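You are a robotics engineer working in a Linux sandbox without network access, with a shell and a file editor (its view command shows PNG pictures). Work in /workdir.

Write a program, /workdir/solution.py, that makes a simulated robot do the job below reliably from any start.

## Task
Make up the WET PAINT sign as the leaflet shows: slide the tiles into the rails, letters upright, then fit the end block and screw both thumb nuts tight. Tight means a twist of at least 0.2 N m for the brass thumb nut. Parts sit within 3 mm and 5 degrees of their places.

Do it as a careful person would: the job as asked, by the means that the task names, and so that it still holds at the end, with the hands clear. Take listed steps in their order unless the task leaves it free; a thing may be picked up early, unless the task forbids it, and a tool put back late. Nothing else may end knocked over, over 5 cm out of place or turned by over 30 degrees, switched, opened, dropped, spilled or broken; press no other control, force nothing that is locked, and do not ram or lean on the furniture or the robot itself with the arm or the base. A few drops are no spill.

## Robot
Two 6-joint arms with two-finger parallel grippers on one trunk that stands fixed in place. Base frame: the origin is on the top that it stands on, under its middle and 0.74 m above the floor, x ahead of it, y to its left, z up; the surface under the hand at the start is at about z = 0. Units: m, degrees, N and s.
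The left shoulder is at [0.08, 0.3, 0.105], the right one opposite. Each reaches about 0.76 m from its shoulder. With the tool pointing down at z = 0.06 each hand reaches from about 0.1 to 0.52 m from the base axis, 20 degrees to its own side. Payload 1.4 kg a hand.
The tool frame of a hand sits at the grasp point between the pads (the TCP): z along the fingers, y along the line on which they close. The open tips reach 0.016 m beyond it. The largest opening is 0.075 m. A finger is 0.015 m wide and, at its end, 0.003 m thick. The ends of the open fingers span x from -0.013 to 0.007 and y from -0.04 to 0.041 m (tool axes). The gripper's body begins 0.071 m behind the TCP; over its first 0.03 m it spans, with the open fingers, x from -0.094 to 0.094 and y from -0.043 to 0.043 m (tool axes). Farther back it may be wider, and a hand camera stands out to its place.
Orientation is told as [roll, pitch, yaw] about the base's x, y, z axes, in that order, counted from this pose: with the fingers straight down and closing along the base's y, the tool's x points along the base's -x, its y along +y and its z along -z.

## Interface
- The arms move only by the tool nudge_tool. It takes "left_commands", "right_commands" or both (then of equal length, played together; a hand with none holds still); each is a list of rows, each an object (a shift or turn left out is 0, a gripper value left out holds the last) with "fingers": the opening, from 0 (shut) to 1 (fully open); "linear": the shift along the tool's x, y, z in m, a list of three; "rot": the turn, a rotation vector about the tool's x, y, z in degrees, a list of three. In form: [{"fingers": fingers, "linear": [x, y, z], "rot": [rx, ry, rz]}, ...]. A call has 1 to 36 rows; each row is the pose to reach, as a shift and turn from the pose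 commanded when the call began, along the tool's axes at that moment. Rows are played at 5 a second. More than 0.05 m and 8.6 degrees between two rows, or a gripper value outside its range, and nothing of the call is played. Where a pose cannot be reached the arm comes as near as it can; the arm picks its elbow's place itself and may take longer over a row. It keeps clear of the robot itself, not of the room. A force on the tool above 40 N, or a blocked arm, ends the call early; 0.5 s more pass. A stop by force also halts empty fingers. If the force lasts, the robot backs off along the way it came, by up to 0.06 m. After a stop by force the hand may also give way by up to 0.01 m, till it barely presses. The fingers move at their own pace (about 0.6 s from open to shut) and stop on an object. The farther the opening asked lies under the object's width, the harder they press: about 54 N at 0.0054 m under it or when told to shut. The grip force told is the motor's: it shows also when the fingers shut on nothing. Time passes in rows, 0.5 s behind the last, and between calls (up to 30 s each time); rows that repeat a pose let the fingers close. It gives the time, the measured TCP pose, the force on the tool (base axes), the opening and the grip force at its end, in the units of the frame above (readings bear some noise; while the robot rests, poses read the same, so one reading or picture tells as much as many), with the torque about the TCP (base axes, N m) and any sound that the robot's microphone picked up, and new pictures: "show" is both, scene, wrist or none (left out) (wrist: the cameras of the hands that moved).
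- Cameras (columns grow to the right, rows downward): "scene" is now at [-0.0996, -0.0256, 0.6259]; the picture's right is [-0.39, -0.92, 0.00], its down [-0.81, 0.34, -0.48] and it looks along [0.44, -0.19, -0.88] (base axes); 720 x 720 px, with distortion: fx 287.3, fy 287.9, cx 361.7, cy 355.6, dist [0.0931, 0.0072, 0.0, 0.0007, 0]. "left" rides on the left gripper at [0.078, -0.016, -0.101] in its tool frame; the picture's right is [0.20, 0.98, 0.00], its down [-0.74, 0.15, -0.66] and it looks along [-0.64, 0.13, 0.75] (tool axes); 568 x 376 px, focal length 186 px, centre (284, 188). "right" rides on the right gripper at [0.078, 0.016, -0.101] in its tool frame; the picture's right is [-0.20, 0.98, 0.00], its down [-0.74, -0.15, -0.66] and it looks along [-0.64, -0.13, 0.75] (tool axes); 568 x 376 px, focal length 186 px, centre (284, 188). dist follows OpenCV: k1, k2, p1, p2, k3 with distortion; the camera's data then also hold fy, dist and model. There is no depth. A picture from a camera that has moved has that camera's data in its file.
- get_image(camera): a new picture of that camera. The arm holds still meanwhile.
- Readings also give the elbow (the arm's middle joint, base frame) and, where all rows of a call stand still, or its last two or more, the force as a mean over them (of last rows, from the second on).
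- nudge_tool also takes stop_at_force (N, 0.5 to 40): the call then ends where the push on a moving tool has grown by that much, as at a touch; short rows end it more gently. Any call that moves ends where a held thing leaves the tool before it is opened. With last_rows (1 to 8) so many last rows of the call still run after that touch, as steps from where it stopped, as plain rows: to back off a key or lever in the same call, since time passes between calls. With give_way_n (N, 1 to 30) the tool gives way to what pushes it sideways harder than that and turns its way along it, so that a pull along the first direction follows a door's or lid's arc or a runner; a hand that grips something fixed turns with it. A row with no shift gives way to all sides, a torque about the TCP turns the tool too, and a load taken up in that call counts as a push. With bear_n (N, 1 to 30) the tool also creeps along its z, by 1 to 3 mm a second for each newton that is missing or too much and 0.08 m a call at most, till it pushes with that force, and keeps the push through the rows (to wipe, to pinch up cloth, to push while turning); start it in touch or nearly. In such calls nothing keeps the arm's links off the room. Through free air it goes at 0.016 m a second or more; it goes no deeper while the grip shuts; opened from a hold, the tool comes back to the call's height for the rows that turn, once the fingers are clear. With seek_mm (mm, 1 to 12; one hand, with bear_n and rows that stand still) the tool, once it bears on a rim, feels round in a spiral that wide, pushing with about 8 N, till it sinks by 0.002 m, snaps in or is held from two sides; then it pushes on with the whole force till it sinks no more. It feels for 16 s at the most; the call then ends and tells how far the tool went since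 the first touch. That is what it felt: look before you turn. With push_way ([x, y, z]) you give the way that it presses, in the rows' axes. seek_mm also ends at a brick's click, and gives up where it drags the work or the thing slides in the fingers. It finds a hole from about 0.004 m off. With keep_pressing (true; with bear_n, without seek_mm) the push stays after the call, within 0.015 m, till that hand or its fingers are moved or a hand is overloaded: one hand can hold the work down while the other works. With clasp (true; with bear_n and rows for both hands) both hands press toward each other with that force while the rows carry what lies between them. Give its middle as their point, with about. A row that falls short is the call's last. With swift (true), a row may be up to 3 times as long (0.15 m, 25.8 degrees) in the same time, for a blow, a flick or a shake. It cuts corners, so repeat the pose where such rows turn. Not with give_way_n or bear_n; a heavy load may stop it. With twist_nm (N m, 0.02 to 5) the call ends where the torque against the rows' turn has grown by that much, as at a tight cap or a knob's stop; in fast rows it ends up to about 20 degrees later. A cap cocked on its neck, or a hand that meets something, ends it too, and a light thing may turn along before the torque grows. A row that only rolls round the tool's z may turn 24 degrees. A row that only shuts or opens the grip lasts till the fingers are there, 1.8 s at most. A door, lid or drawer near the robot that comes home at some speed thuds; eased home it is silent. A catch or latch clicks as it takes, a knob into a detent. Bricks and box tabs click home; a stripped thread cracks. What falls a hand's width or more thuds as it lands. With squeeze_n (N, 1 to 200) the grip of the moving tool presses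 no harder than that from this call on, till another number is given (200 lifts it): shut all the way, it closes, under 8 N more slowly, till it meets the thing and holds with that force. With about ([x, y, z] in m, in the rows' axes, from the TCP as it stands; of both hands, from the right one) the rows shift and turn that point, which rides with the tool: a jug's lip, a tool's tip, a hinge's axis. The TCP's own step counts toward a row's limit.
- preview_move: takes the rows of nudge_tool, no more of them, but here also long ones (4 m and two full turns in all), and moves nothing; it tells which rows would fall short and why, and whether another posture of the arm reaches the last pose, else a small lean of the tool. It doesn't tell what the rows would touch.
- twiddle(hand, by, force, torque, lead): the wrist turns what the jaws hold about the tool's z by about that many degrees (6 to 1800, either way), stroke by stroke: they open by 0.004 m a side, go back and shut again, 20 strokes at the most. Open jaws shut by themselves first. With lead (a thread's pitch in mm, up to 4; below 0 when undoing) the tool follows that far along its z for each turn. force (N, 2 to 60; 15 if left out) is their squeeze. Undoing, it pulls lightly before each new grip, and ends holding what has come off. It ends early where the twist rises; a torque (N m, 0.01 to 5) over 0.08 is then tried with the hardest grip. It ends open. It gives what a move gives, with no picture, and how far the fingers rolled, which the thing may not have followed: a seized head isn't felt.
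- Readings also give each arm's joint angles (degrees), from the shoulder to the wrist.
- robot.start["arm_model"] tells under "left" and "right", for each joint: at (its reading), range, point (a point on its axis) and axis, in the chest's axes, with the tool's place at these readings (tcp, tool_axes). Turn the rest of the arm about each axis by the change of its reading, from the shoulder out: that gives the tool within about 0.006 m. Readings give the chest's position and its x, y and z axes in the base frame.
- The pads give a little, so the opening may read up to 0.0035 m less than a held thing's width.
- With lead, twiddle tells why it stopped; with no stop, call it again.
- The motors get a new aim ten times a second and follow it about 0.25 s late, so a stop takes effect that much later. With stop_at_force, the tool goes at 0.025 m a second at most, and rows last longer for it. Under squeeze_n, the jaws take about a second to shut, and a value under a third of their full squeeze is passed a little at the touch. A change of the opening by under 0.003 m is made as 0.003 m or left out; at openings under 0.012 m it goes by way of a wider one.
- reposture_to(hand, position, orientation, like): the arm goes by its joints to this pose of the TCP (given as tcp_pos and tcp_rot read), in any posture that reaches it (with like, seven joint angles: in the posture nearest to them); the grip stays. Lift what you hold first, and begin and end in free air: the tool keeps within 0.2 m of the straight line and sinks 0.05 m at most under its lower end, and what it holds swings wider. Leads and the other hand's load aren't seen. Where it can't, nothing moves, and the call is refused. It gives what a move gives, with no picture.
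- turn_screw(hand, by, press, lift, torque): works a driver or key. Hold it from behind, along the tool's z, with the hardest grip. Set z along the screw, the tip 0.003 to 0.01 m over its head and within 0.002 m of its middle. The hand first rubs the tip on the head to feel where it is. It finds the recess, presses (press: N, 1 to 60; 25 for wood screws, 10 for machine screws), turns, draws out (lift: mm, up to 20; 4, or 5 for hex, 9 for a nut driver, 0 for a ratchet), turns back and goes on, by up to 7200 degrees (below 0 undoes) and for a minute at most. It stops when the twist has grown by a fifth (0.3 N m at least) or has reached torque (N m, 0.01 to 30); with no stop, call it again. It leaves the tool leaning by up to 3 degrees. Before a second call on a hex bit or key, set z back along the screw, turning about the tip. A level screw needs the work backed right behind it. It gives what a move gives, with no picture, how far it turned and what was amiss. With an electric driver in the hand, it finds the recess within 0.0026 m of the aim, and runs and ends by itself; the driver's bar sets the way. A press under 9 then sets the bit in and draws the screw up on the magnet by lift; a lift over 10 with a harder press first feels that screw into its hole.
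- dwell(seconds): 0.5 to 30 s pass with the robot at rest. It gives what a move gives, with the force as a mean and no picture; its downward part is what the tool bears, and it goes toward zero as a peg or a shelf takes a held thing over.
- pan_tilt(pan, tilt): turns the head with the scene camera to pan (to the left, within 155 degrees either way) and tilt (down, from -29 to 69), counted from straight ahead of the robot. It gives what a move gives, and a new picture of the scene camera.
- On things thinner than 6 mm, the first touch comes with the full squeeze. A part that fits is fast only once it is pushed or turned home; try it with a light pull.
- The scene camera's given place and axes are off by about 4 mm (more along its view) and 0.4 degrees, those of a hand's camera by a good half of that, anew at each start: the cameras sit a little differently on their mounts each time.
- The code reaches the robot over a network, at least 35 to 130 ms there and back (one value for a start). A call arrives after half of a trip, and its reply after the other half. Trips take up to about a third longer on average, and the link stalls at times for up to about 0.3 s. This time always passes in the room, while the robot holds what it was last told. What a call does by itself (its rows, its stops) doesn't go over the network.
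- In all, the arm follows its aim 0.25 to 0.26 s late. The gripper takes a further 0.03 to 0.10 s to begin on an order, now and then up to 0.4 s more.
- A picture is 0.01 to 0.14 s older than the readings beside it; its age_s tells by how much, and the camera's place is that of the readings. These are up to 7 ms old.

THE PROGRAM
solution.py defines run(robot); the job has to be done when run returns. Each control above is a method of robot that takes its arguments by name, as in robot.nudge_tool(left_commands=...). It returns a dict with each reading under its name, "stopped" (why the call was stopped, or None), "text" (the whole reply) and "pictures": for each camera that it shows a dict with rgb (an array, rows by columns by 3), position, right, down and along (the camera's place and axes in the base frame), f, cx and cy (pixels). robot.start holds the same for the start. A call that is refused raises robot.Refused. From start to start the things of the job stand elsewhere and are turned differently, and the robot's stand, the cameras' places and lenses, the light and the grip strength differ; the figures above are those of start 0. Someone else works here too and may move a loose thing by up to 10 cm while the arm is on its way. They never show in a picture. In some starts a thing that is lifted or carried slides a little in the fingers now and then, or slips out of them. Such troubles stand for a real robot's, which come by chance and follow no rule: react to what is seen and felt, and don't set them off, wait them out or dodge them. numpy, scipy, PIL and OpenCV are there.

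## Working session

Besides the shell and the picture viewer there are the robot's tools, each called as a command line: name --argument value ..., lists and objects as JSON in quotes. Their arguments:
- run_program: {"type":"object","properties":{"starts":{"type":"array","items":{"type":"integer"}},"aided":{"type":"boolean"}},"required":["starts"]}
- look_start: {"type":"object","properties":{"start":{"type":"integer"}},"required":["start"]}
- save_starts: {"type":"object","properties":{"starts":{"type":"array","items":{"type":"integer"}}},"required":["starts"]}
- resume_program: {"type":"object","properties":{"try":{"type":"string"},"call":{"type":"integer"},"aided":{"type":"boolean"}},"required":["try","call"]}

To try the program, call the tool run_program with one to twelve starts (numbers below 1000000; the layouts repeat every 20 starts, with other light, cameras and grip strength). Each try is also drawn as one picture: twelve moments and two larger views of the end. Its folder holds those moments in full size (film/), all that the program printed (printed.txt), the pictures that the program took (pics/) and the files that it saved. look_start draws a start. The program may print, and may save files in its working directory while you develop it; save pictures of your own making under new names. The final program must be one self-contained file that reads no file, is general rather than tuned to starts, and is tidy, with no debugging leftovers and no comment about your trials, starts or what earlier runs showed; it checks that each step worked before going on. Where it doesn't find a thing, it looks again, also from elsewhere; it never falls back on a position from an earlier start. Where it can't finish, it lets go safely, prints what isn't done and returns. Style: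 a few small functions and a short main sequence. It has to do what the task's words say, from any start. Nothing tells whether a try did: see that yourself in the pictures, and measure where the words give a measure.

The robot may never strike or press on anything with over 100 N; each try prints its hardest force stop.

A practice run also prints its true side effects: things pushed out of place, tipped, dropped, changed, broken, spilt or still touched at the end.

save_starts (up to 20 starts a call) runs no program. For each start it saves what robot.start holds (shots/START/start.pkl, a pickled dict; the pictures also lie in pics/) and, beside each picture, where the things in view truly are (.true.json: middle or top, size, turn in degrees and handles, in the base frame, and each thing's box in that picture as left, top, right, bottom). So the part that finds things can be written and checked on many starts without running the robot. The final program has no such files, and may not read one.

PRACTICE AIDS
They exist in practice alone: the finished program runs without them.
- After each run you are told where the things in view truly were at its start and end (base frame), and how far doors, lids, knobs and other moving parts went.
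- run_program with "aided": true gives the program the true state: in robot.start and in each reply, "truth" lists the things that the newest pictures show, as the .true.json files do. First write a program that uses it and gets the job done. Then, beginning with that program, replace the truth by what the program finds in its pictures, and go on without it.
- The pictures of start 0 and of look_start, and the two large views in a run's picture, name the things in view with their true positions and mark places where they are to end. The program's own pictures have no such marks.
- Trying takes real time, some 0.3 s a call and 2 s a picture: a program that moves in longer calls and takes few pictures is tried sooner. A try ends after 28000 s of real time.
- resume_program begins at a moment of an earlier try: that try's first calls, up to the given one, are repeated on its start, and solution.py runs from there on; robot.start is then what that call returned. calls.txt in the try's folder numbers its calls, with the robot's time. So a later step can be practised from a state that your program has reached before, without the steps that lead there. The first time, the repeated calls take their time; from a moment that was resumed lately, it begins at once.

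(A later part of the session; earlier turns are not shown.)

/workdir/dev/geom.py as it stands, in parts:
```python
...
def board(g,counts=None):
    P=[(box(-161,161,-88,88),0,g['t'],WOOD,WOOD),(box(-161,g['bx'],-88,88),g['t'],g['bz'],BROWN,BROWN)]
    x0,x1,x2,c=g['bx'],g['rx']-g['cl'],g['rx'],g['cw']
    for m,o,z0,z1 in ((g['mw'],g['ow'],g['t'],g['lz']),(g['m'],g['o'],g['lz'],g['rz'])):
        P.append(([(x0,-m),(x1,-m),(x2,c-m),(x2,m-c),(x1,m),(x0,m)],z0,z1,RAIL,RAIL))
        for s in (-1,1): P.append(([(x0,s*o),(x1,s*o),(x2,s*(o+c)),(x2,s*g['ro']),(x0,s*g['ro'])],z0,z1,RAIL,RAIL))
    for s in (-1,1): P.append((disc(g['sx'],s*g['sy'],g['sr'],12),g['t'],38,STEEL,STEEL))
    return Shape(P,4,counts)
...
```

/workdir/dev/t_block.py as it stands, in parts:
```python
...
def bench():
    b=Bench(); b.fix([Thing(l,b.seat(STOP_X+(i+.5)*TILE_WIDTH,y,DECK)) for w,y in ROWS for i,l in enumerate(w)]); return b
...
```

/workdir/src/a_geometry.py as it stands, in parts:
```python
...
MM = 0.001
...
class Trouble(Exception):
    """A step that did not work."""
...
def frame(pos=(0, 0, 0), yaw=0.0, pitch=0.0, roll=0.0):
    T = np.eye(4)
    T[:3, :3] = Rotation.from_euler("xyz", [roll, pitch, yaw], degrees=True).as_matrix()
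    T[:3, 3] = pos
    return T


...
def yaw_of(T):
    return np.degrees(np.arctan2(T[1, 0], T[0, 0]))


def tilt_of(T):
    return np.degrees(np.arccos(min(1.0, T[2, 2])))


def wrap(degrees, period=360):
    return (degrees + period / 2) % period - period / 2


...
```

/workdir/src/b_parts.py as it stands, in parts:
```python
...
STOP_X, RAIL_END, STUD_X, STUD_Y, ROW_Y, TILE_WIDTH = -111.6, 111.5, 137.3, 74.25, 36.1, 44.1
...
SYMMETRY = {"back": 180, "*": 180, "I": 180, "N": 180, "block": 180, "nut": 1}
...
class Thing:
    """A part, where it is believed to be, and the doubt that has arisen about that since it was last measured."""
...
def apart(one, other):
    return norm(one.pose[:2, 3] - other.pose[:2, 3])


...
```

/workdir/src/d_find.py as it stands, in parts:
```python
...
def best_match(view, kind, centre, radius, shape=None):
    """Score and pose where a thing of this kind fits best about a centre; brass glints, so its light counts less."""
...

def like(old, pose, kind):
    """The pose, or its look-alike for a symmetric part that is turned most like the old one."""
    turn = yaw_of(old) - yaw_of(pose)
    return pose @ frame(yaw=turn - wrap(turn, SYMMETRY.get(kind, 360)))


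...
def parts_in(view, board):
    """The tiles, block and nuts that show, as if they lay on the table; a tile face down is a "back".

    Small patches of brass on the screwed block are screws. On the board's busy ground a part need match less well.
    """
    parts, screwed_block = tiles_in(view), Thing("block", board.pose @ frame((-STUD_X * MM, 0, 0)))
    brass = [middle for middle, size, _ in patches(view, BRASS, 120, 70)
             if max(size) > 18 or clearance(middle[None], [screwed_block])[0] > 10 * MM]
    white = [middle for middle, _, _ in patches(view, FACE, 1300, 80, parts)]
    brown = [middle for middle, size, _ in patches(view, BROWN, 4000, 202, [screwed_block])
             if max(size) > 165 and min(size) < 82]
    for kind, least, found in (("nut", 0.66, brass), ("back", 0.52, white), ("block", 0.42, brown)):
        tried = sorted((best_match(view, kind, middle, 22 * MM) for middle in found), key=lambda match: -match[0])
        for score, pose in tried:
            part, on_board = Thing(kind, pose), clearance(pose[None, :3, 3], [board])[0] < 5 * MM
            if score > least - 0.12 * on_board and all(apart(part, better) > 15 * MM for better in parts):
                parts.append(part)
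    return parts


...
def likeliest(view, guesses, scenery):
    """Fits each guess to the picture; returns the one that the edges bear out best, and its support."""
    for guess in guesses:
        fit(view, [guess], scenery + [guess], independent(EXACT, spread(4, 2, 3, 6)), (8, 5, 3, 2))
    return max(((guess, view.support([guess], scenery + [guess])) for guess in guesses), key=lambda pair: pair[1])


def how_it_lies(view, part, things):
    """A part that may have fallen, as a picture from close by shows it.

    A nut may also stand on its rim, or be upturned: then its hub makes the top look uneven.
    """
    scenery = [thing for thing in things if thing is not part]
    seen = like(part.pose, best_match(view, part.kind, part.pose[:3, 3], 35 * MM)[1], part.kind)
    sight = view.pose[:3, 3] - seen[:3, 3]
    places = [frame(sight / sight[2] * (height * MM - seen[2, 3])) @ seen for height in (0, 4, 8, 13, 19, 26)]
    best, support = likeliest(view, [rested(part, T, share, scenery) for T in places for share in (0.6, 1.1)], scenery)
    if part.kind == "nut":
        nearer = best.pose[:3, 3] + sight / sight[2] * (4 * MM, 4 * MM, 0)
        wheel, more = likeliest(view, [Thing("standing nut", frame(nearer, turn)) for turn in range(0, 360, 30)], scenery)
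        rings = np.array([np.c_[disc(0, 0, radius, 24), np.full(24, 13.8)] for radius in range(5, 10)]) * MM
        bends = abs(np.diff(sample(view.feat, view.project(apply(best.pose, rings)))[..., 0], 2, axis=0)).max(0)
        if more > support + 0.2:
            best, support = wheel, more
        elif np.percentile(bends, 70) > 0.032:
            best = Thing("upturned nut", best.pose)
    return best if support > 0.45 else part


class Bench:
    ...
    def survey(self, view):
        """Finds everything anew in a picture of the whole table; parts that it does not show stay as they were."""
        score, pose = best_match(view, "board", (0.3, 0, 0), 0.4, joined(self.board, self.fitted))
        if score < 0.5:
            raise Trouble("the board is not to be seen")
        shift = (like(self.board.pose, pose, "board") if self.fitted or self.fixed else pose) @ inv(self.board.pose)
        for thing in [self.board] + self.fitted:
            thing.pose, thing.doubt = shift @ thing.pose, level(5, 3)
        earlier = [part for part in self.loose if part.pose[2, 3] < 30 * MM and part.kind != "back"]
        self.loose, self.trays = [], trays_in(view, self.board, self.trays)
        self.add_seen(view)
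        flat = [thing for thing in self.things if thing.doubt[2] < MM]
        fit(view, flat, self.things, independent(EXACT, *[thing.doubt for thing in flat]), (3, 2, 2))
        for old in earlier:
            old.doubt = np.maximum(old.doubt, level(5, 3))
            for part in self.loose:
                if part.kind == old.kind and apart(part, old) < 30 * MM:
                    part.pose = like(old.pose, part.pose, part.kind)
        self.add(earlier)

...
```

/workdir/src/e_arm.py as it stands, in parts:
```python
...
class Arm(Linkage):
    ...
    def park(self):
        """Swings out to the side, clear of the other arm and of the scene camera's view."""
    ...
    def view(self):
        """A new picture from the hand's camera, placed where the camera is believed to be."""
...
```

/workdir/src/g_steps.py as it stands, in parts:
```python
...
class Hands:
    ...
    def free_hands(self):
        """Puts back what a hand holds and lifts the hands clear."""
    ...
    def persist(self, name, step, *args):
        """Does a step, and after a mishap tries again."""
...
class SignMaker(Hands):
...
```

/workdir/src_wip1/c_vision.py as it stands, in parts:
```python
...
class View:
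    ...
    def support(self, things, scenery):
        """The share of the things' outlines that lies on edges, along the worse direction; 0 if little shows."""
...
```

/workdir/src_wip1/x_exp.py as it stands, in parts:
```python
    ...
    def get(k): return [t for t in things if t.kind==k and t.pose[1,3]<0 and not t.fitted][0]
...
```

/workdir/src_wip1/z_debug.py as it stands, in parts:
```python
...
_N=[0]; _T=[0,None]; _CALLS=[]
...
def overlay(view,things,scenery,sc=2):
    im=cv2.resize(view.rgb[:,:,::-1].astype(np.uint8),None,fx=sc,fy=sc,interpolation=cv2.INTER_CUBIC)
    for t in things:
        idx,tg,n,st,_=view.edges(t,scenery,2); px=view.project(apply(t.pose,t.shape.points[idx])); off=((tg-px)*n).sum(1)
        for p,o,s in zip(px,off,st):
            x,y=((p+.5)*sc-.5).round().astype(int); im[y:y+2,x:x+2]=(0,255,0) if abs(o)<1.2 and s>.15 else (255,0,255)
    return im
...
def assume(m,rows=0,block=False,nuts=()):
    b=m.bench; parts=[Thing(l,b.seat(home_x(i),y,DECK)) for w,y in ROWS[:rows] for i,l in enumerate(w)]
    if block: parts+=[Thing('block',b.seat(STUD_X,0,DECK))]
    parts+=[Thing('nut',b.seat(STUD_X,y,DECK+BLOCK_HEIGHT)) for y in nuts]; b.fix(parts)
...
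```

```bash
cd /workdir && cat src/e_arm.py src/f_plan.py
```

```text
# ---------------------------------------------------------------- the arms

DOWN = np.diag([-1.0, 1, -1, 1])
JOINTS = [0, 1, 3, 4, 5, 6]
FULL_OPENING, FINGER_TIP, CARRY_HEIGHT = 75 * MM, 16 * MM, 70 * MM
SHOULDER_OUT, UPPER_ARM, FOREARM, WRIST_LINK, FOREARM_SET = 0.02, 0.264, 0.2523, 0.0741, np.radians(13.74)
POSTS = np.array([(0.1, 0.3), (0, 0), (0.1, -0.3)])
WRIST_IN_TOOL, LEAST_ELBOW = np.array([-0.044, 0, -0.1663, 1]), np.radians(29)


def hand_solids(tool_in_camera, opening):
    """What the gripper may hide from its own camera."""
    parts = [[(x, y, z) for x in (-40, 22) for y in (-48, 48) for z in (-69, -170)]]
    for side in (-1, 1):
        rings = (((-7, 9.5), (-1, 3), 18), ((-15, 10), (-1, 5), 9), ((-64, 14), (-1, 27), -70))
        parts.append([(x, side * (opening / 2 / MM + y), z) for xs, ys, z in rings for x in xs for y in ys])
    return [(hull_planes(apply(tool_in_camera, np.array(part) * MM)), HAND, HAND) for part in parts]


class Linkage:
    """The geometry of one arm, and the errors of its readings as its camera has measured them.

    The errors are the offsets of the six joints, a twist of the arm's foot and a twist of its flange.
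    rest is what they leave unexplained at the place of the last picture.
    """

    def __init__(self, start, hand):
        model, chest = start["arm_model"][hand], np.array(start["chest position"])
        self.hand, self.inward = hand, 1 if hand == "right" else -1
        self.zero, self.limits = np.radians(model["at"])[JOINTS], np.radians(model["range"])[JOINTS]
        self.limits[2, 0] = LEAST_ELBOW
        self.points, self.axes = np.array(model["point"])[JOINTS] + chest, np.array(model["axis"])[JOINTS]
        self.axes /= norm(self.axes, axis=1, keepdims=True)
        self.tool = frame(np.array(model["tcp"]) + chest)
        self.tool[:3, :3] = rotation(model["tool_axes"])
        self.base = self.points[0, :2]
        self.forget()

    def forget(self):
        """Drops what has been measured; returns the covariance of the errors, which are least in the arm's middle."""
        self.errors, self.rest, self.rest_at = np.zeros(18), np.zeros(6), np.zeros(3)
        mix = np.eye(18)
        mix[6:9] -= self.slopes(self.posture(self.around(0, 0.31, 0.1)), np.eye(4))[:3]
        mix[6:9, 6:9] = np.eye(3)
        offsets = np.radians([0.8, 1.2, 1.2, 4, 2, 2])
        return mix @ independent(offsets, spread(4, 4, 1, 0.4), spread(1.5, 1.5, 0.6, 0.6)) @ mix.T

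    def correct(self, change):
        self.errors = self.errors + change

    def forward(self, joints):
        """Tool pose and Jacobian at these joint angles."""
        T, points, axes = np.eye(4), np.zeros((6, 3)), np.zeros((6, 3))
        for k, R in enumerate(Rotation.from_rotvec(self.axes * (joints - self.zero)[:, None]).as_matrix()):
            points[k], axes[k] = apply(T, self.points[k]), T[:3, :3] @ self.axes[k]
            T[:3, 3], T[:3, :3] = points[k] - T[:3, :3] @ R @ self.points[k], T[:3, :3] @ R
        T = T @ self.tool
        return T, np.vstack([np.cross(axes, T[:3, 3] - points).T, axes.T])

    def posture(self, T):
        """Rough joint angles for any array of tool poses; the elbow stays straight where they are too far."""
        x, y, z = np.moveaxis(T[..., :3, :] @ WRIST_IN_TOOL - (*self.base, self.points[1, 2]), -1, 0)
        swing = np.arctan2(y, x)
        cos, sin = np.cos(swing)[..., None], np.sin(swing)[..., None]
        ahead, aside = cos * T[..., 0, :3] + sin * T[..., 1, :3], cos * T[..., 1, :3] - sin * T[..., 0, :3]
        dip = np.arctan2(-T[..., 2, 2], ahead[..., 2])
        out, up = np.hypot(x, y) - SHOULDER_OUT - WRIST_LINK * np.cos(dip), z + WRIST_LINK * np.sin(dip)
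        stretch = (out ** 2 + up ** 2 - UPPER_ARM ** 2 - FOREARM ** 2) / (2 * UPPER_ARM * FOREARM)
        bend = np.arccos(np.clip(stretch, -1, 1))
        upper = np.arctan2(up, out) + np.arctan2(FOREARM * np.sin(bend), UPPER_ARM + FOREARM * np.cos(bend))
        tip, roll = np.arcsin(aside[..., 2]), np.arctan2(aside[..., 0], aside[..., 1])
        return np.stack([self.inward * swing, np.pi / 2 - upper, bend + FOREARM_SET, dip + upper - bend - FOREARM_SET,
                         np.pi / 2 - self.inward * tip, self.inward * roll], -1)

    def inverse(self, T):
        """Exact joint angles for one tool pose."""
        joints = self.posture(T)
        for _ in range(4):
            there, J = self.forward(joints)
            joints = joints + np.linalg.solve(J.T @ J + 1e-6 * np.eye(6), J.T @ twist_between(there, T))
            joints[2] = max(joints[2], FOREARM_SET + 0.1)
        return joints

    def ends(self, errors):
        """The errors of foot and flange as poses."""
        foot = frame((*self.base, 0))
        return nudged(foot, errors[6:12]) @ inv(foot), nudged(np.eye(4), errors[12:])

    def modelled(self, joints, errors):
        foot, flange = self.ends(errors)
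        return foot @ self.forward(joints + errors[:6])[0] @ flange

    def slopes(self, joints, mount):
        """How the errors twist something that rides on the tool."""
        T, *others = (self.modelled(joints, self.errors + step) @ mount for step in 1e-6 * np.eye(19, 18, -1))
        return np.array([twist_between(T, other) for other in others]).T / 1e-6

    def rest_near(self, T):
        return self.rest * np.exp(-(norm(T[:3, 3] - self.rest_at) / 0.2) ** 2)

    def truly(self, joints):
        """The true pose of the tool where the motors read these angles."""
        T = self.modelled(joints, self.errors)
        return nudged(T, self.rest_near(T))

    def solve(self, T):
        """The angles that the motors read where the tool truly is at T."""
        foot, flange = self.ends(self.errors)
        return self.inverse(inv(foot) @ nudged(T, -self.rest_near(T)) @ inv(flange)) - self.errors[:6]

    def angles(self, T):
        """The same, roughly, for any array of true poses."""
        foot, flange = self.ends(self.errors)
        return self.posture(inv(foot) @ T @ inv(flange)) - self.errors[:6]

    def room(self, T):
        """Degrees left to the nearest end of a joint at these true poses."""
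        joints = self.angles(T)
        return np.degrees(np.minimum(joints - self.limits[:, 0], self.limits[:, 1] - joints).min(-1))

    def strain(self, T):
        """How hard true poses are for the arm: 0 in easy reach, infinite out of it."""
        room, near_mast = self.room(T), np.maximum(np.degrees(self.angles(T)[..., 0]) - 60, 0)
        near_foot = np.maximum(0.18 - norm(T[..., :2, 3] - self.base, axis=-1), 0)
        cost = (np.maximum(14 - room, 0) / 4) ** 2 + (near_mast / 10) ** 2 + (near_foot / 0.04) ** 2
        return np.where(room > 2.5, cost, np.inf)

    def leaned(self, T):
        """T, or T leaned about the finger tips as far as the arm's reach asks."""
        swing = self.inward * self.posture(T)[0]
        for lean in np.radians(np.arange(0, 50, 2)):
            turned = nudged(T, lean * np.array([0, 0, 0, np.sin(swing), -np.cos(swing), 0]))
            turned[:3, 3] += FINGER_TIP * (T[:3, 2] - turned[:3, 2])
            if self.room(turned) > 2:
                return turned
        return T

    def around(self, swing, radius, height, roll=0):
        """An upright tool pose, with the wrist at this radius from the arm's base, swung toward the mast."""
        wrist = frame((*self.base, height), self.inward * swing) @ frame((radius, 0, 0), roll) @ DOWN
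        return self.leaned(wrist @ frame((-WRIST_IN_TOOL[0], 0, 0)))

    def gate(self, T):
        """A pose near T from which the hand can swing and roll clear of the mast and of its own shoulder."""
        swing, radius = np.degrees(self.posture(T)[0]), norm((T @ WRIST_IN_TOOL)[:2] - self.base)
        now, clear = (frame((*self.base, 0), self.inward * angle) for angle in (swing, min(swing, 55)))
        return self.leaned(clear @ frame((max(0.25 - radius, 0), 0, 0)) @ inv(now) @ T)


class Arm(Linkage):
    """One arm, moved in true poses. held is the part in its hand, grip the tool's pose in that part's frame."""

    def __init__(self, robot, hand):
        super().__init__(robot.start, hand)
        self.robot, self.parked, self.barred = robot, False, False
        self.held = self.grip = self.came_from = None
        self.take(robot.start)
        self.aim, self.lens, self.lens_support = self.read, np.eye(4), 0

    def take(self, reply):
        """Notes a reply's readings."""
        roll, pitch, yaw = reply[self.hand + "_tcp_rot"]
        self.readings = reply[self.hand + "_joint angles"]
        self.read = frame(reply[self.hand + "_tcp_pos"], yaw, pitch, roll) @ DOWN
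        self.opening, self.twist = reply[self.hand + "_grip_width"], reply[self.hand + "_wrist_torque"][2]
        self.joints = self.inverse(self.read)
        self.carry()

    def carry(self):
        self.pose = self.truly(self.joints)
        if self.held:
            self.held.pose = self.pose @ inv(self.grip)

    def seen_at(self, tool):
        """Notes the true pose of the tool that a picture has shown."""
        self.rest, self.rest_at = twist_between(self.modelled(self.joints, self.errors), tool), tool[:3, 3]
        self.carry()

    def commands(self, aims, opening=None):
        """The rows that lead through these poses; their turn counts on past half a revolution."""
        rows, last = [], np.zeros(3)
        fingers = {} if opening is None else {"fingers": float(min(opening / FULL_OPENING, 1))}
        for aim in aims:
            shift, turn = np.split(twist_between(np.eye(4), inv(self.aim) @ aim), 2)
            last = min(turn, turn * (1 - 2 * np.pi / max(norm(turn), 1e-9)), key=lambda way: norm(way - last))
            rows.append({"linear": shift.tolist(), "rot": np.degrees(last).tolist(), **fingers})
        return {self.hand + "_commands": rows}

    def play(self, aims, opening=None, **options):
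        """Commands a list of poses, as read. Tells whether a twist stopped them; any other stop is Trouble."""
        for first in range(0, len(aims), 36):
            part = aims[first:first + 36]
            reply = self.robot.nudge_tool(**self.commands(part, opening), **options)
            self.take(reply)
            self.barred = "out of reach" in reply["text"]
            self.aim = self.read if reply["stopped"] or self.barred else part[-1]
            if self.held and self.opening < self.held.shape.size[0] - 6 * MM:
                self.held = None
                raise Trouble(f"a part slipped out of the {self.hand} hand")
            if reply["stopped"] and "twist_nm" in options and "torque grew" in reply["stopped"]:
                return True
            if reply["stopped"]:
                raise Trouble(reply["stopped"])
        return False

    def resync(self):
        """Commands the aim once more as a pose in the base frame, since stops shift the pose that rows count from."""
        turns = Rotation.from_matrix((self.aim @ DOWN)[:3, :3]).as_euler("xyz", degrees=True)
        with contextlib.suppress(self.robot.Refused):
            self.take(self.robot.reposture_to(hand=self.hand, position=self.aim[:3, 3].tolist(),
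                                              orientation=turns.tolist(), like=self.readings))

    def follow(self, goals, step=30 * MM, turn=5.5, **options):
        """Goes through true poses, the joints turning evenly between them and the height changing evenly too."""
        aims, last = [], self.joints
        for goal in goals:
            joints = self.solve(goal)
            way = np.array([self.forward(q)[0] for q in np.linspace(last, joints, 7)])
            steps = np.reshape([twist_between(a, b) for a, b in zip(way, way[1:])], (6, 2, 3))
            count = int(6 * (norm(steps, axis=2) / (step, np.radians(turn))).max()) + 1
            for share in np.arange(1, count + 1) / count:
                aims.append(self.forward(last + (joints - last) * share)[0])
                aims[-1][2, 3] = way[0, 2, 3] + (way[-1, 2, 3] - way[0, 2, 3]) * share
            last = joints
        return self.play(aims, **options)

    def line(self, goal, step=10 * MM, **options):
        """Moves the tool straight to a true pose."""
        twist = twist_between(self.pose, goal)
        count = int(norm(twist[:3]) / step) + 1
        return self.follow([nudged(self.pose, twist * k / count) for k in range(1, count + 1)], **options)

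    def rise(self, height):
        """Lifts the hand; where the robot bars that, next to the arm's own foot, it first slides outward."""
        outward = self.read[:2, 3] - self.base
        if norm(outward) < 0.16 and self.short_rows([self.leaned(raised(self.pose, height))]):
            self.line(frame((*outward / norm(outward) * 25 * MM, 4 * MM)) @ self.pose)
        self.line(self.leaned(raised(self.pose, height)))
        self.resync()

    def settle(self, goal, within, tries=8):
        """Creeps to a true pose against the joints' friction and sag; returns the twist that is left."""
        for _ in range(tries):
            if (abs(twist_between(self.pose, goal)) <= within).all():
                break
            short = twist_between(self.read, self.forward(self.solve(goal))[0])
            lead = twist_between(self.read, self.aim) + 0.9 * short
            self.play([nudged(self.read, np.clip(lead, -spread(7, 6, 2.5, 2.5), spread(7, 16, 2.5, 2.5)))])
        return twist_between(self.pose, goal)

    def arrive(self, goal, within, tries=8, step=10 * MM):
        """Goes straight to a true pose that nothing should bar, and settles there."""
        self.line(goal, step)
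        self.settle(goal, within, tries)
        short = self.settle(goal, spread(3, 2.5, 4, 4), 4)
        if norm(short[:2]) > 5 * MM or short[2] < -3 * MM:
            raise Trouble(f"the {self.hand} hand does not get to its place")

    def fingers(self, opening):
        self.play([self.aim], opening)

    def travel(self, goal, **options):
        """Goes over everything on the table to a true pose."""
        start = self.around(0, 0.25, 0.16) if self.parked else self.pose
        start, end = (self.leaned(raised(T, max(CARRY_HEIGHT - T[2, 3], 0))) for T in (start, goal))
        way = [self.around(-100, 0.25, 0.16)] if self.parked else []
        near = abs(self.posture(start) - self.posture(end)).max() < np.radians(20)
        way += [start] + ([] if near else [self.gate(T) for T in (start, end)]) + [end, goal]
        self.parked = False
        self.follow(way, **options)

    def park(self):
        """Swings out to the side, clear of the other arm and of the scene camera's view."""
        if not self.parked:
            start = self.leaned(raised(self.pose, max(CARRY_HEIGHT - self.pose[2, 3], 0)))
            swing = min(np.degrees(self.joints[0]), 55)
            self.follow([start, self.gate(start), self.around(swing, 0.25, 0.16),
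                         self.around(-100, 0.25, 0.16), self.around(-100, 0.31, 0.16)])
            self.fingers(FULL_OPENING)
            self.resync()
            self.parked = True

    def short_rows(self, poses):
        """The numbers of those true poses, taken in turn, that the robot says it would not reach."""
        text = self.robot.preview_move(**self.commands([self.forward(self.solve(T))[0] for T in poses]))["text"]
        return [int(row) for row in re.findall(r"\d+", text.split("(")[0])]

    def can(self, poses, opening, margin):
        """Whether the robot itself is out of the way at these true poses, even this much nearer to its posts."""
        if abs(self.opening - opening) > 5 * MM:
            self.fingers(opening)
        swings = np.linspace(min(np.degrees(self.joints[0]), 55), min(np.degrees(self.posture(poses[0])[0]), 55), 4)
        way = [self.around(swing, 0.3, 0.1) for swing in swings] + [self.gate(poses[0])]
        tested = [frame((*margin * gap / norm(gap), 0)) @ T
                  for T in poses for gap in sorted(POSTS - T[:2, 3], key=norm)[:2]]
        return all(row <= len(way) for row in self.short_rows(way + tested))

    def find_lens(self, view):
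        """Measures from the open fingers how the camera sits against its given place; the clearest picture counts."""
        given, fingers = view.pose, [Thing("fingers", self.read)]
        fit(view, fingers, fingers, independent(spread(2.5, 3, 0.25, 0.25), EXACT), (10, 6, 4, 3, 2, 2))
        support = view.support(fingers, fingers)
        if support > self.lens_support:
            self.lens, self.lens_support = inv(given) @ view.pose, support
        view.pose = given

    def view(self):
        """A new picture from the hand's camera, placed where the camera is believed to be."""
        view = View(self.robot.get_image(camera=self.hand)["pictures"][self.hand])
        if self.opening > FULL_OPENING - 0.3 * MM:
            self.find_lens(view)
        view.mount, self.rest = inv(self.read) @ view.pose @ self.lens, np.zeros(6)
        self.carry()
        view.pose, view.solids = self.pose @ view.mount, hand_solids(inv(view.mount), self.opening)
        return view


# ---------------------------------------------------------------- learning from the hand cameras

LEAST_SUPPORT = {kind: 0.45 if "nut" in kind else 0.55 for kind in SHAPES}
LEAST_SUPPORT.update(board=0.36, block=0.4, back=0.4, blank=0.3)
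JITTER, DRIFT = spread(1.2, 1, 0.25, 0.25), spread(0.3, 0.05, 0.03, 0.15)


def shows(view, thing, things):
    """Whether a thing's outline lies on the picture's edges. The parts on the board count for the edges they hide."""
    riders = [part for part in things if thing.kind == "board" and part.pose[2, 3] > 10 * MM]
    return any(view.support([thing] + more, things) > LEAST_SUPPORT[thing.kind] for more in ([], riders))


def match_view(view, things, wanted, prior, effort):
    """Fits camera and things to a picture; returns whether the wanted thing (or any) shows, and the covariance."""
    expected = [mover.pose for mover in [view] + things]
    if effort or np.degrees(np.diag(prior)[3:6].max() ** 0.5) > 1:
        line_up(view, things, prior[:6, :6])
    if effort == 2 and wanted and wanted.kind in STOCK:
        score, pose = best_match(view, wanted.kind, wanted.pose[:3, 3], 35 * MM)
        wanted.pose = like(wanted.pose, pose, wanted.kind) if score > 0.55 else wanted.pose
    fit(view, things, things, prior, (8, 5, 3, 2), expected)
    unseen = [thing for thing in things if not shows(view, thing, things)]
    cov = fit(view, things, things, prior, (2,), expected, unseen)
    return (wanted not in unseen if wanted else view.support(things, things) > 0.55), cov


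class Belief:
    """A Kalman filter over the errors of both arms and the poses of the things."""

    def __init__(self, arms):
        self.arms, self.cov = arms, block_diag(*[arm.forget() for arm in arms])
        for arm in arms:
            arm.carry()
        self.drop_things()

    def drop_things(self):
        self.rows = {arm: np.arange(18) + 18 * k for k, arm in enumerate(self.arms)}
        self.cov = self.cov[:36, :36]

    def expect(self, arm, view, things, jitter):
        """How the twists of camera and things hang on the filter's state, and their covariance."""
        for thing in things:
            if thing not in self.rows:
                self.rows[thing], self.cov = np.arange(6) + len(self.cov), np.pad(self.cov, (0, 6))
            self.cov[self.rows[thing], self.rows[thing]] += thing.doubt ** 2
            thing.doubt = DRIFT
        picks = np.eye(len(self.cov))
        camera = arm.slopes(arm.joints, view.mount) @ picks[self.rows[arm]]
        A = np.vstack([camera] + [picks[self.rows[thing]] for thing in things])
        return A, A @ self.cov @ A.T + independent(jitter, np.zeros(6 * len(things)))

    def update(self, A, prior, twists, cov):
        gain = self.cov @ A.T @ inv(prior)
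        change = gain @ twists
        self.cov = self.cov - gain @ (prior - cov) @ gain.T
        self.cov = (self.cov + self.cov.T) / 2 + np.diag((0.1 * change) ** 2)
        for owner, rows in self.rows.items():
            owner.correct(change[rows])

    def measure(self, arm, view, things, wanted, effort):
        """Learns from a picture if it shows the wanted thing (or any, with none); effort widens the search."""
        if wanted and effort:
            wanted.doubt = spread(8, 3, 6, 4) if effort == 2 and wanted.kind in STOCK else level(4 * effort, 2 * effort)
        A, prior = self.expect(arm, view, things, JITTER * (1 + 2 * effort))
        movers = [view] + things
        expected = [mover.pose for mover in movers]
        good, cov = match_view(view, things, wanted, prior, effort)
        tool = view.pose @ inv(view.mount)
        twists = np.concatenate([twist_between(T, mover.pose) for mover, T in zip(movers, expected)])
        for mover, T in zip(movers, expected):
            mover.pose = T
        if good:
            self.update(A, prior, twists, cov)
            view.pose = tool @ view.mount
            arm.seen_at(tool)
        return good


# ---------------------------------------------------------------- choosing hand, grip and way

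LEANS = (0, 8, -8, 16, -16, 24, -24, 32, -32)
RELAY_COST, ROBOT_FRONT, FAR_OUT = 8, 0.115, 0.43
PLAY = np.array([16, 8, 50]) * MM


def grips_of(turns, above):
    """Tool poses in a part's frame, the finger tips this far (mm) above its foot, and the cost of their lean."""
    choices = list(itertools.product(turns, LEANS))
    grips = [frame((0, 0, above * MM), turn, lean) @ frame((0, 0, FINGER_TIP)) @ DOWN for turn, lean in choices]
    return np.array(grips), np.array([(lean / 10) ** 2 for _, lean in choices])


def chance(shape, setbacks):
    """Extra costs that make a repeated attempt differ from the one before."""
    return np.random.default_rng(setbacks).random(shape) * 2 * setbacks


def across(grip):
    """Whether a grip closes along the part's x."""
    return abs(grip[..., 0, 1]) > 0.7


def crowding(part, grip, opening, things):
    """The cost of bringing the fingers close to other things, as they come down open and shut on the part."""
    shut, wide_open = part.shape.size[0 if across(grip) else 1] / 2 / MM + 3, opening / 2 / MM
    points = [(x, side * y, z) for z, x0, x1, thick in FINGER_CUTS for x in np.linspace(x0, x1, 3)
              for y in np.linspace(shut, wide_open + thick + 2, 4) for side in (-1, 1)]
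    gap = clearance(apply(part.pose @ grip, np.array(points) * MM), [t for t in things if t is not part]).min()
    return max(5 - gap / MM, 0) ** 2 / 2


def cramping(tools, things):
    """The cost of bringing a leaning hand close to the things or far out, for any array of tool poses."""
    body = list(itertools.product((-94, 94), (-43, -15, 15, 43), (-71, -101)))
    points = apply(tools, np.array(body + [(0, -25, 10), (0, 25, 10)]) * MM)
    gap = np.minimum(clearance(points, things), FAR_OUT - points[..., 0]).min(-1)
    return np.maximum(25 - gap / MM, 0) ** 2 / 10


def strains(arms, sites, grips):
    """The worst strain along each site's poses, by arm, site and grip."""
    return np.array([arm.strain(sites[:, :, None] @ grips).max(1) for arm in arms])


def free_spots(part, things):
    """Places on the bare table between the arms with room for the part and the fingers: from above, then down."""
    spots = np.array([frame((x, y, 0), yaw) for x in np.arange(0.14, FAR_OUT, 0.02)
                      for y in np.arange(-0.24, 0.25, 0.02) for yaw in range(0, 360, 30)])
    outline = apply(spots, part.foot(1.1, 3) + (0, 0, 2 * MM))
    clear = clearance(outline, [t for t in things if t is not part]).min(1) > 20 * MM
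    spots = spots[clear & (outline[..., 0].min(1) > ROBOT_FRONT)]
    return np.stack([raised(spots, 20 * MM), spots], 1)


def easiest(arms, costs, sites, grips, width, source=None, openings=None, margin=6 * MM):
    """The cheapest arm, site and grip that keep clear of the robot itself; the other arm is parked for it.

    The fingers are width apart at the sites. Choices that turn out to be barred there become infinite in costs.
    """
    known, doubts = {}, np.zeros_like(costs)

    def can(arm, poses, opening):
        key = arm.hand, poses.tobytes(), opening
        if key not in known:
            known[key] = arm.can(poses, opening, margin)
        return known[key]

    while np.isfinite(costs.min()) and len(known) < 400:
        a, site, grip = np.unravel_index((costs + doubts).argmin(), costs.shape)
        arms[1 - a].park()
        if source is not None and not can(arms[a], source @ grips[grip], openings[grip]):
            costs[a, :, grip] = np.inf
        elif not can(arms[a], sites[site] @ grips[grip], width):
            costs[a, site, (grips == grips[grip]).all((1, 2))] = np.inf
            doubts[a, site] += 0.3
        else:
            return arms[a], site, grip
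        doubts[a] += 0.3
    raise Trouble("no hand reaches the place")


def plan_move(arms, things, part, places, setbacks):
    """Arm, grip and opening that take a part to one of the places, or to a spot from which a hand can.

    Also returns the index of that place or the pose of that spot. After setbacks the choice varies.
    """
    turns = {"nut": range(0, 360, 30), "block": (90, 270)}.get(part.kind, range(0, 360, 90))
    grips, leans = grips_of(turns, 5.5 if part.kind in ("nut", "block") else 4.5)
    width, fitting = part.shape.size[0], across(grips) | (part.kind == "nut")
    source = np.array([raised(part.pose, 15 * MM), part.pose])
    take = strains(arms, source[None], grips) + leans + np.where(fitting, 0, 5)
    sites, put = places, strains(arms, places, grips) + np.where(fitting, leans, np.inf)
    if setbacks or (take + put).min() > 2:
        finisher, place, last = easiest(arms, put, places, grips, width)
        spots, k = free_spots(part, things), arms.index(finisher)
        there = strains(arms, spots, grips)
        onward = there[k, :, last, None] + put[k, place, last] + leans[last] + RELAY_COST
        sites, put = [*places, *spots], np.concatenate([put, there + leans + onward], 1)
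    openings = np.minimum(np.where(fitting, *part.shape.size[:2])[:, None] + PLAY, FULL_OPENING).ravel()
    grips, costs = grips.repeat(len(PLAY), 0), (take + put).repeat(len(PLAY), 2)
    costs += [crowding(part, *choice, things) + k % len(PLAY) for k, choice in enumerate(zip(grips, openings))]
    costs += chance((2, 1, len(grips)), setbacks) + chance((len(sites), 1), setbacks) / 3
    arm, site, grip = easiest(arms, costs, sites, grips, width, source, openings, (6 - setbacks) * MM)
    return arm, grips[grip], openings[grip], (site if site < len(places) else sites[site][1])
```

```bash
cd /workdir && cat src/z_debug.py src/z_drop.py src/z_short.py src/z_tip.py; cat tmp/q.sh tmp/s.sh; cat build.sh
```

```text
# ---- development only
import pickle, traceback, time as _time
np.set_printoptions(precision=1,suppress=True,linewidth=220)
_N=[0]; _T=[0,None]; _CALLS=[]
def fmt(t): return np.r_[t[:3]*1000,np.degrees(t[3:])]
def overlay(view,things,scenery,sc=2):
    im=cv2.resize(view.rgb[:,:,::-1].astype(np.uint8),None,fx=sc,fy=sc,interpolation=cv2.INTER_CUBIC)
    for t in things:
        idx,tg,n,st,_=view.edges(t,scenery,2); px=view.project(apply(t.pose,t.shape.points[idx])); off=((tg-px)*n).sum(1)
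        for p,o,s in zip(px,off,st):
            x,y=((p+.5)*sc-.5).round().astype(int); im[y:y+2,x:x+2]=(0,255,0) if abs(o)<1.2 and s>.15 else (255,0,255)
    return im
class _Robot:
    def __init__(s,r): s._r=r; s.start=r.start; s.Refused=r.Refused; s.calls=0
    def __getattr__(s,name):
        def call(**k):
            r=getattr(s._r,name)(**k); s.calls+=1; _T[0]=r.get('time',_T[0]); _T[1]=r.get('truth',_T[1]); _T[2:]=[s.calls]
            if name=='nudge_tool' and (r['stopped'] and 'torque grew' not in r['stopped'] or 'out of reach' in r['text']): print('   !! call',s.calls,[l.replace('approached as far as the arm can','').replace('the arm would meet ','')[:200] for l in r['text'].split('\n') if 'stopped' in l or 'out of reach' in l])
            if name=='nudge_tool':
                odd=[l[:200] for l in r['text'].split('\n') if not re.match(r'(time|left.|right.|chest|head pan|$)',l) and 'stopped' not in l and 'out of reach' not in l]
                if odd: print('   !! odd',s.calls,odd)
                _CALLS.append((s.calls,k,r['text']))
            if 'twist_nm' in k: print('   stroke twist',r['left_wrist_torque' if 'left_commands' in k else 'right_wrist_torque'][2])
            snd=[l for l in r['text'].split('\n') if 'sound' in l or 'heard' in l or 'thud' in l or 'crack' in l]
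            if snd: print('   !! sound',s.calls,snd)
            return r
        return call
_view=Arm.view
def _v(self):
    self.last_view=_view(self); return self.last_view
Arm.view=_v
_look=Hands.look
def _l(self,arm,wanted=None):
    p0=arm.pose; g0=arm.grip; _N[0]+=1; ok='FAIL'
    try:
        r=_look(self,arm,wanted); ok=''; return r
    finally:
        v=arm.last_view; near=[t for t in self.bench.things if t is not arm.held]
        sup=[(t,v.support([t],near)) for t in near]
        im=overlay(v,near,near); h=''
        if arm.held:
            v.solids=v.solids[:3]; h=' held %s %.2f'%(fmt(twist_between(inv(g0),inv(arm.grip))),v.support([arm.held],near+[arm.held]) or 0)
            im2=overlay(v,[arm.held],near+[arm.held]); m=(im2[...,1]==255)&(im2[...,0]==0)|(im2[...,1]==0)&(im2[...,0]==255); im[m]=im2[m]
        print(' L%d c%d %s %s%s'%(_N[0],_T[2],arm.hand[0],ok,fmt(twist_between(p0,arm.pose))),' '.join('%s%s:%.2f'%('>'*(t is wanted),t.kind,s) for t,s in sup if (t is wanted or 0<s<.55 and t.kind!='tray'))+h+''.join(' @%s'%np.array(self.bench.place_of(t)) for t in [arm.held]+self.bench.loose+self.bench.fitted[-1:] if t and (t.kind in('nut','block') or t is wanted) and abs(self.bench.place_of(t)[0]-120)<45 and abs(self.bench.place_of(t)[1])<80))
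        cv2.imwrite('o%03d.jpg'%_N[0],im,[1,80])
Hands.look=_l
_pm=plan_move
def plan_move(arms,things,part,places,chance):
    c=_T[2]; arm,grip,op,goal=_pm(arms,things,part,places,chance)
    print(' plan',part.kind,(part.pose[:3,3]*1000).round(),arm.hand,'turn %.0f lean %.0f op %.0f'%(yaw_of(grip@DOWN),tilt_of(grip@DOWN),op*1000),goal if np.ndim(goal)==0 else 'relay %s %.0f'%((goal[:2,3]*1000).round(),yaw_of(goal)),'calls',_T[2]-c)
    return arm,grip,op,goal
_ps=Hands.persist
def _p(self,name,step,*a):
    print('==',name,'t=%.0f call %s'%(_T[0],_T[2:]))
    r=_ps(self,name,step,*a)
    return r
Hands.persist=_p
_sv=Bench.survey
def _s(self,view):
    _N[0]+=1
    try: _sv(self,view)
    finally:
        print(' S%d'%_N[0],' '.join('%s%s:%.2f'%(t.kind,(t.pose[:3,3]*1000).round().astype(int).tolist() if t.kind in('board','nut','block') or t.doubt[2]>MM else '',view.support([t],self.things) or 0) for t in self.things))
        cv2.imwrite('o%03d.jpg'%_N[0],overlay(view,self.things,self.things)[240:1000],[1,85])
Bench.survey=_s
_pst=SignMaker.plan_strokes
def _pp(self,y):
    arm,grip,arc=_pst(self,y); print(' strokes',arm.hand,'lean %.0f'%tilt_of(grip@DOWN),arc[[0,-1]]); return arm,grip,arc
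SignMaker.plan_strokes=_pp
_wr=SignMaker.wring
def _w(self,arm,e):
    m=_wr(self,arm,e); print('  wring %.2f/%.2f'%(m,e)); return m
SignMaker.wring=_w
_st=Arm.settle
def _se(self,goal,within,tries=8):
    c=_T[2]; m=_st(self,goal,within,tries)
    if (abs(m)>within).any(): print('   settle left',fmt(m),_T[2]-c)
    return m
Arm.settle=_se
_cal=Hands.calibrate
def _c(self):
    _cal(self)
    for a in self.arms: print(' cal',a.hand,np.degrees(a.errors[:6]),fmt(a.errors[6:12]),'lens',fmt(twist_between(np.eye(4),a.lens)),'%.2f'%a.lens_support)
Hands.calibrate=_c
_ms=Belief.measure
def _m(self,arm,view,things,wanted,effort):
    if effort: print('   effort',effort)
    return _ms(self,arm,view,things,wanted,effort)
Belief.measure=_m
_run=run
def run(robot):
    with open('out.txt','w') as f, contextlib.redirect_stdout(f):
        t0=_time.time(); _T[2:]=[0]
        try: _run(_Robot(robot))
        except Exception: traceback.print_exc(file=f)
        pickle.dump(_CALLS,open('calls.pkl','wb'))
        print('END t=%.0f calls %d real %.0f'%(_T[0],_T[2],_time.time()-t0))
def assume(m,rows=0,block=False,nuts=()):
    b=m.bench; parts=[Thing(l,b.seat(home_x(i),y,DECK)) for w,y in ROWS[:rows] for i,l in enumerate(w)]
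    if block: parts+=[Thing('block',b.seat(STUD_X,0,DECK))]
    parts+=[Thing('nut',b.seat(STUD_X,y,DECK+BLOCK_HEIGHT)) for y in nuts]; b.fix(parts)
def verbose(robot):
    can=Arm.can
    def c(self,poses,op,mg):
        pm=robot._r.preview_move; txt=[]
        class P:
            def preview_move(s,**k): r=pm(**k); txt.append(r['text']); return r
        old=self.robot; self.robot=P(); ok=can(self,poses,op,mg); self.robot=old
        print(self.hand[0],ok,np.degrees(self.angles(poses[-1])).round().astype(int),(poses[-1][:3,3]*1000).round().astype(int),re.sub(r'(, \d+)+(, \d+)',r'..\2',txt[0])[27:150].replace('\n','|')); return ok
    Arm.can=c

_play=Arm.play; _rng=np.random.default_rng(); _todo={}
def _pl(self,aims,opening=None,**o):
    part=self.held
    key=part and (part.kind if part.kind in('nut','block') else 'tile')
    if part and len(aims)>12 and self.came_from is not None and _todo.get(key,0)>0 and not _todo.get('busy') and _rng.random()<(0.25 if key=='tile' else 1):
        _todo[key]-=1; _todo['busy']=True
        _play(self,aims[:int(_rng.integers(3,13))],opening,**o)
        print(' DROP',part.kind,(part.pose[:3,3]*1000).round(),'on board',np.array(_todo['m'].bench.place_of(part)))
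        self.held=None; w=self.opening; self.fingers(w+4*MM); self.fingers(0); raise Trouble('dropped on purpose')
    return _play(self,aims,opening,**o)
Arm.play=_pl
_p2=Hands.persist
def _p3(self,name,step,*a):
    if 'm' not in _todo: _todo.update(m=self,nut=2,block=1,tile=1)
    _todo['busy']=False
    return _p2(self,name,step,*a)
Hands.persist=_p3

def _run(robot):
    maker = SignMaker(robot)
    try:
        maker.persist("finding the parts", maker.calibrate)
        maker.persist("the end block", maker.fit_block)
        for y in (STUD_Y, -STUD_Y):
            maker.persist("a thumb nut", maker.fit_nut, y)
        print("The sign is made up.")
    except Trouble as step:
        print(f"Not done: {step} and what follows it.")
    maker.free_hands()
    for arm in maker.arms:
        with contextlib.suppress(*maker.mishaps):
            arm.park()
_hil=how_it_lies
def how_it_lies(view,nut,things):
    r=_hil(view,nut,things); print(' LIES',r.kind,(r.pose[:3,3]*1000).round(),'%.0f'%yaw_of(r.pose)); return r

_hil=how_it_lies; _fake=[]
def how_it_lies(view,nut,things):
    r=_hil(view,nut,things); print(' LIES',r.kind,(r.pose[:3,3]*1000).round(),'%.0f'%yaw_of(r.pose))
    f=_fake.pop(0) if _fake else None
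    if f=='up': r=Thing('upturned nut',raised(r.pose,3.8*MM)); r.shape=Shape(SHAPES['nut'].prisms,lying=frame((0,0,-3.8*MM)))
    if f=='flip' and r.kind=='standing nut': r.pose=r.pose@frame(yaw=180)
    return r
def _run(robot):
    m=SignMaker(robot); m.persist('cal',m.calibrate)
    first=m.find('nut'); other=[n for n in m.loose('nut') if n is not first]; far=other[0].pose
    def get():
        if not m.setbacks: raise Trouble('forced')
        m.find('nut'); c=[n for n in m.loose('nut') if norm(n.pose[:2,3]-far[:2,3])>.03]
        if not c: raise Trouble('nut lost')
        nut=c[0]
        places=np.array([round_stud(STUD_Y, STUD_TOP + 3, turn - STARTING_TURN) for turn in range(0, 360, 30)])
        arm,grip,op,goal=plan_move(m.arms,m.bench.things,nut,m.bench.board.pose@places,m.setbacks)
        arm.travel(arm.leaned(raised(nut.pose @ grip, 35 * MM)), opening=op)
        fake=bool(_fake)
        try: m.check_upright(arm,nut)
        except Trouble as e:
            if fake and 'fallen' in str(e): return
            raise
    for f in ('up','flip'):
        _fake.append(f); m.persist('fake '+f,get)
    m.persist('real',get); m.free_hands(); m.survey()
#!/bin/bash
# very short log
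for r in "$@"; do /workdir/tmp/s.sh $r | grep -v '^ L' | grep -v "^ plan .* calls [0-9]\{1,2\}$" | grep -v '^ S[0-9]* \|^ cal \|^== \|^ plan block\|effort\|^The sign' | python3 -c "
import sys,re,numpy as np
for l in sys.stdin:
    l=l.rstrip()
    if 'settle left' in l:
        v=np.array(re.search(r'\[(.*)\]',l).group(1).split(),float)
        if abs(v[:3]).max()<2.2 and abs(v[3:]).max()<2: continue
    if l.startswith((' strokes','  wring')): print(l.strip().replace('strokes','|'),end=' '); continue
    print(l[:150])
"; done
#!/bin/bash
# short log: everything but the plain looks
for r in "$@"; do for d in runs/$r*; do echo "#### $d"; grep -vE '^ L[0-9]+ c[0-9]+ . \[[^]]*\] (>[A-Za-z*]+:[01]\.[0-9]+)?( held \[[^]]*\] [01]\.[0-9]+)?( @\[[^]]*\])*$' $d/out.txt | grep -vE '^ plan .* (0|relay.*) calls [0-9]$|^== tile|stroke twist' | cut -c1-200; done; done
#!/bin/bash
cd /workdir/src; cat "$@" > ../solution.py
```

```bash
cd /workdir && python3 - <<'E'
import re
p='src/d_find.py'; s=open(p).read()
s=s.replace('''def like(old, pose, kind):
    """The pose, or its look-alike for a symmetric part that is turned most like the old one."""
    turn = yaw_of(old) - yaw_of(pose)
    return pose @ frame(yaw=turn - wrap(turn, SYMMETRY.get(kind, 360)))
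''','''def like(thing, pose, period=None):
    """The pose, or that of its look-alikes which is turned most like the thing."""
    turn = yaw_of(thing.pose) - yaw_of(pose)
    return pose @ frame(yaw=turn - wrap(turn, period or SYMMETRY.get(thing.kind, 360)))
''')
s=s.replace('like(part.pose, best_match(view, part.kind, part.pose[:3, 3], 35 * MM)[1], part.kind)','like(part, best_match(view, part.kind, part.pose[:3, 3], 35 * MM)[1])')
s=s.replace('like(self.board.pose, pose, "board")','like(self.board, pose, 180)')
s=s.replace('like(old.pose, part.pose, part.kind)','like(old, part.pose)')
s=s.replace('''        wheel, more = likeliest(view, [Thing("standing nut", frame(nearer, turn)) for turn in range(0, 360, 30)], scenery)
''','''        wheels = [Thing("standing nut", frame(nearer, turn)) for turn in range(0, 360, 30)]
        wheel, more = likeliest(view, wheels, scenery)
''')
s=s.replace('''            if score > least - 0.12 * on_board and all(apart(part, better) > 15 * MM for better in parts):
''','''            twin = any(better.kind == kind and apart(part, better) < 15 * MM for better in parts)
            if score > least - 0.12 * on_board and not twin:
''')
open(p,'w').write(s)
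p='src/e_arm.py'; s=open(p).read()
s=s.replace('like(wanted.pose, pose, wanted.kind)','like(wanted, pose)')
open(p,'w').write(s)
E
grep -n "like(" src/*.py dev/*.py | head -20; awk 'length>120{print FILENAME": "FNR}' src/[a-g]_*.py; for s in 553 544 547 540 549 551; do echo "## $s"; grep "DROP\|LIES\|^tile\|^the end\|^a thumb\|^Not\|^The\|!!\|Trace\|Error\|^==" runs/050_start$s/out.txt | cut -c1-170 | head -14; done
```

```text
src/d_find.py:31:def like(thing, pose, period=None):
src/d_find.py:122:    seen = like(part, best_match(view, part.kind, part.pose[:3, 3], 35 * MM)[1])
src/d_find.py:176:        shift = (like(self.board, pose, 180) if self.fitted or self.fixed else pose) @ inv(self.board.pose)
src/d_find.py:188:                    part.pose = like(old, part.pose)
src/e_arm.py:340:        wanted.pose = like(wanted, pose) if score > 0.55 else wanted.pose
src/f_plan.py:64:    known, doubts = {}, np.zeros_like(costs)
src/z_t.py:9:            blk.pose,blk.doubt=like(blk.pose,b.seat(STUD_X,0,DECK),'block'),spread(.5,3,1,.3)
## 553
== finding the parts t=0 call [0]
== the end block t=89 call [26]
 DROP block [ 371. -258.   47.] on board [161.1   9.7  46.3  -1. ]
the end block: dropped on purpose
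the end block: the right hand does not get to its place
the end block: the right hand does not get to its place
the end block: the right hand does not get to its place
the end block: the block is not where it was
the end block: the block has been moved
the end block: the block is not where it was
Not done: the end block and what follows it.
## 544
== finding the parts t=0 call [0]
== the end block t=90 call [26]
 DROP block [ 478. -343.   50.] on board [-226.3  -97.2   49.8 -177. ]
the end block: dropped on purpose
the end block: the block is not where it was
the end block: the block is not where it was
the end block: the block is not where it was
== a thumb nut t=354 call [150]
a thumb nut: the nut is not where it was
 LIES nut [ 343. -308.   -0.] 180
 DROP nut [ 342. -308.   44.] on board [-199.3   39.6   44.3   93. ]
a thumb nut: dropped on purpose
 LIES nut [ 348. -312.    0.] 180
a thumb nut: the nut is not on its stud
## 547
== finding the parts t=0 call [0]
== the end block t=92 call [27]
 DROP block [ 350. -263.   49.] on board [-10.7 280.2  48.9 113. ]
the end block: dropped on purpose
== a thumb nut t=191 call [96]
== a thumb nut t=541 call [244]
 DROP nut [ 288. -338.   49.] on board [ 67.4 334.8  48.   -5.8]
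a thumb nut: dropped on purpose
 LIES nut [ 291. -330.    6.] -180
a thumb nut: the right hand does not get to its place
 LIES nut [ 294. -333.    5.] -179
a thumb nut: the right hand does not get to its place
 LIES standing nut [ 290. -340.    4.] 25
a thumb nut: the right hand does not get to its place
## 540
== finding the parts t=0 call [0]
== the end block t=84 call [26]
 DROP block [ 455. -542.   46.] on board [ -89.6 -337.4   46.2 -146.9]
the end block: dropped on purpose
the end block: the block is not where it was
the end block: no block part is to be found
the end block: the block is not where it was
the end block: the block is not where it was
the end block: no block part is to be found
the end block: the block is not where it was
Not done: the end block and what follows it.
## 549
== finding the parts t=0 call [0]
== the end block t=88 call [27]
 DROP block [ 409. -281.   46.] on board [ 163.5 -394.3   46.6  -53.7]
the end block: dropped on purpose
the end block: the block is not where it was
the end block: the block is not where it was
the end block: the block is not where it was
the end block: the block is not where it was
the end block: the block is not where it was
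the end block: the block is not where it was
Not done: the end block and what follows it.
## 551
== finding the parts t=0 call [0]
== the end block t=88 call [26]
 DROP block [ 377. -454.   46.] on board [287.1 146.3  45.6  16. ]
the end block: dropped on purpose
the end block: the block is not where it was
the end block: the block is not where it was
the end block: the block is not where it was
the end block: the block is not where it was
the end block: the block is not where it was
the end block: the block is not where it was
Not done: the end block and what follows it.
```

```bash
cd /workdir && cat > src/z_res.py <<'E'

def _run(robot):
    maker = SignMaker(robot)
    def forced(step):
        def go(*a):
            if not maker.setbacks: raise Trouble('forced')
            return step(*a)
        return go
    try:
        maker.persist("finding the parts", maker.calibrate)
        if MODE=='block':
            maker.persist("the end block", forced(maker.fit_block))
        else:
            maker.bench.loose=[p for p in maker.bench.loose if p.kind!='block']
            assume(maker,0,True,NUTS)
            maker.persist("a thumb nut", forced(maker.fit_nut), -STUD_Y if NUTS else STUD_Y)
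        print("The sign is made up.")
    except Trouble as step:
        print(f"Not done: {step} and what follows it.")
    maker.free_hands()
    for arm in maker.arms:
        with contextlib.suppress(*maker.mishaps):
            arm.park()
_hil=how_it_lies
def how_it_lies(view,part,things):
    r=_hil(view,part,things); _N[0]+=1
    sc=[t for t in things if t is not part]+[r]
    print(' LIES',_N[0],r.kind,'same' if r is part else '',(r.pose[:3,3]*1000).round(),'yaw %.0f tilt %.0f sup %.2f'%(yaw_of(r.pose),tilt_of(r.pose),view.support([r],sc)))
    cv2.imwrite('o%03d.jpg'%_N[0],overlay(view,[r],sc),[1,80])
    pickle.dump((view,part,things),open('lies%03d.pkl'%_N[0],'wb')) if 0 else None
    return r
E
echo "MODE='block'; NUTS=()" > src/z_mode.py; ./mk.sh z_debug.py z_res.py z_mode.py
```

```text
1768 solution.py
```

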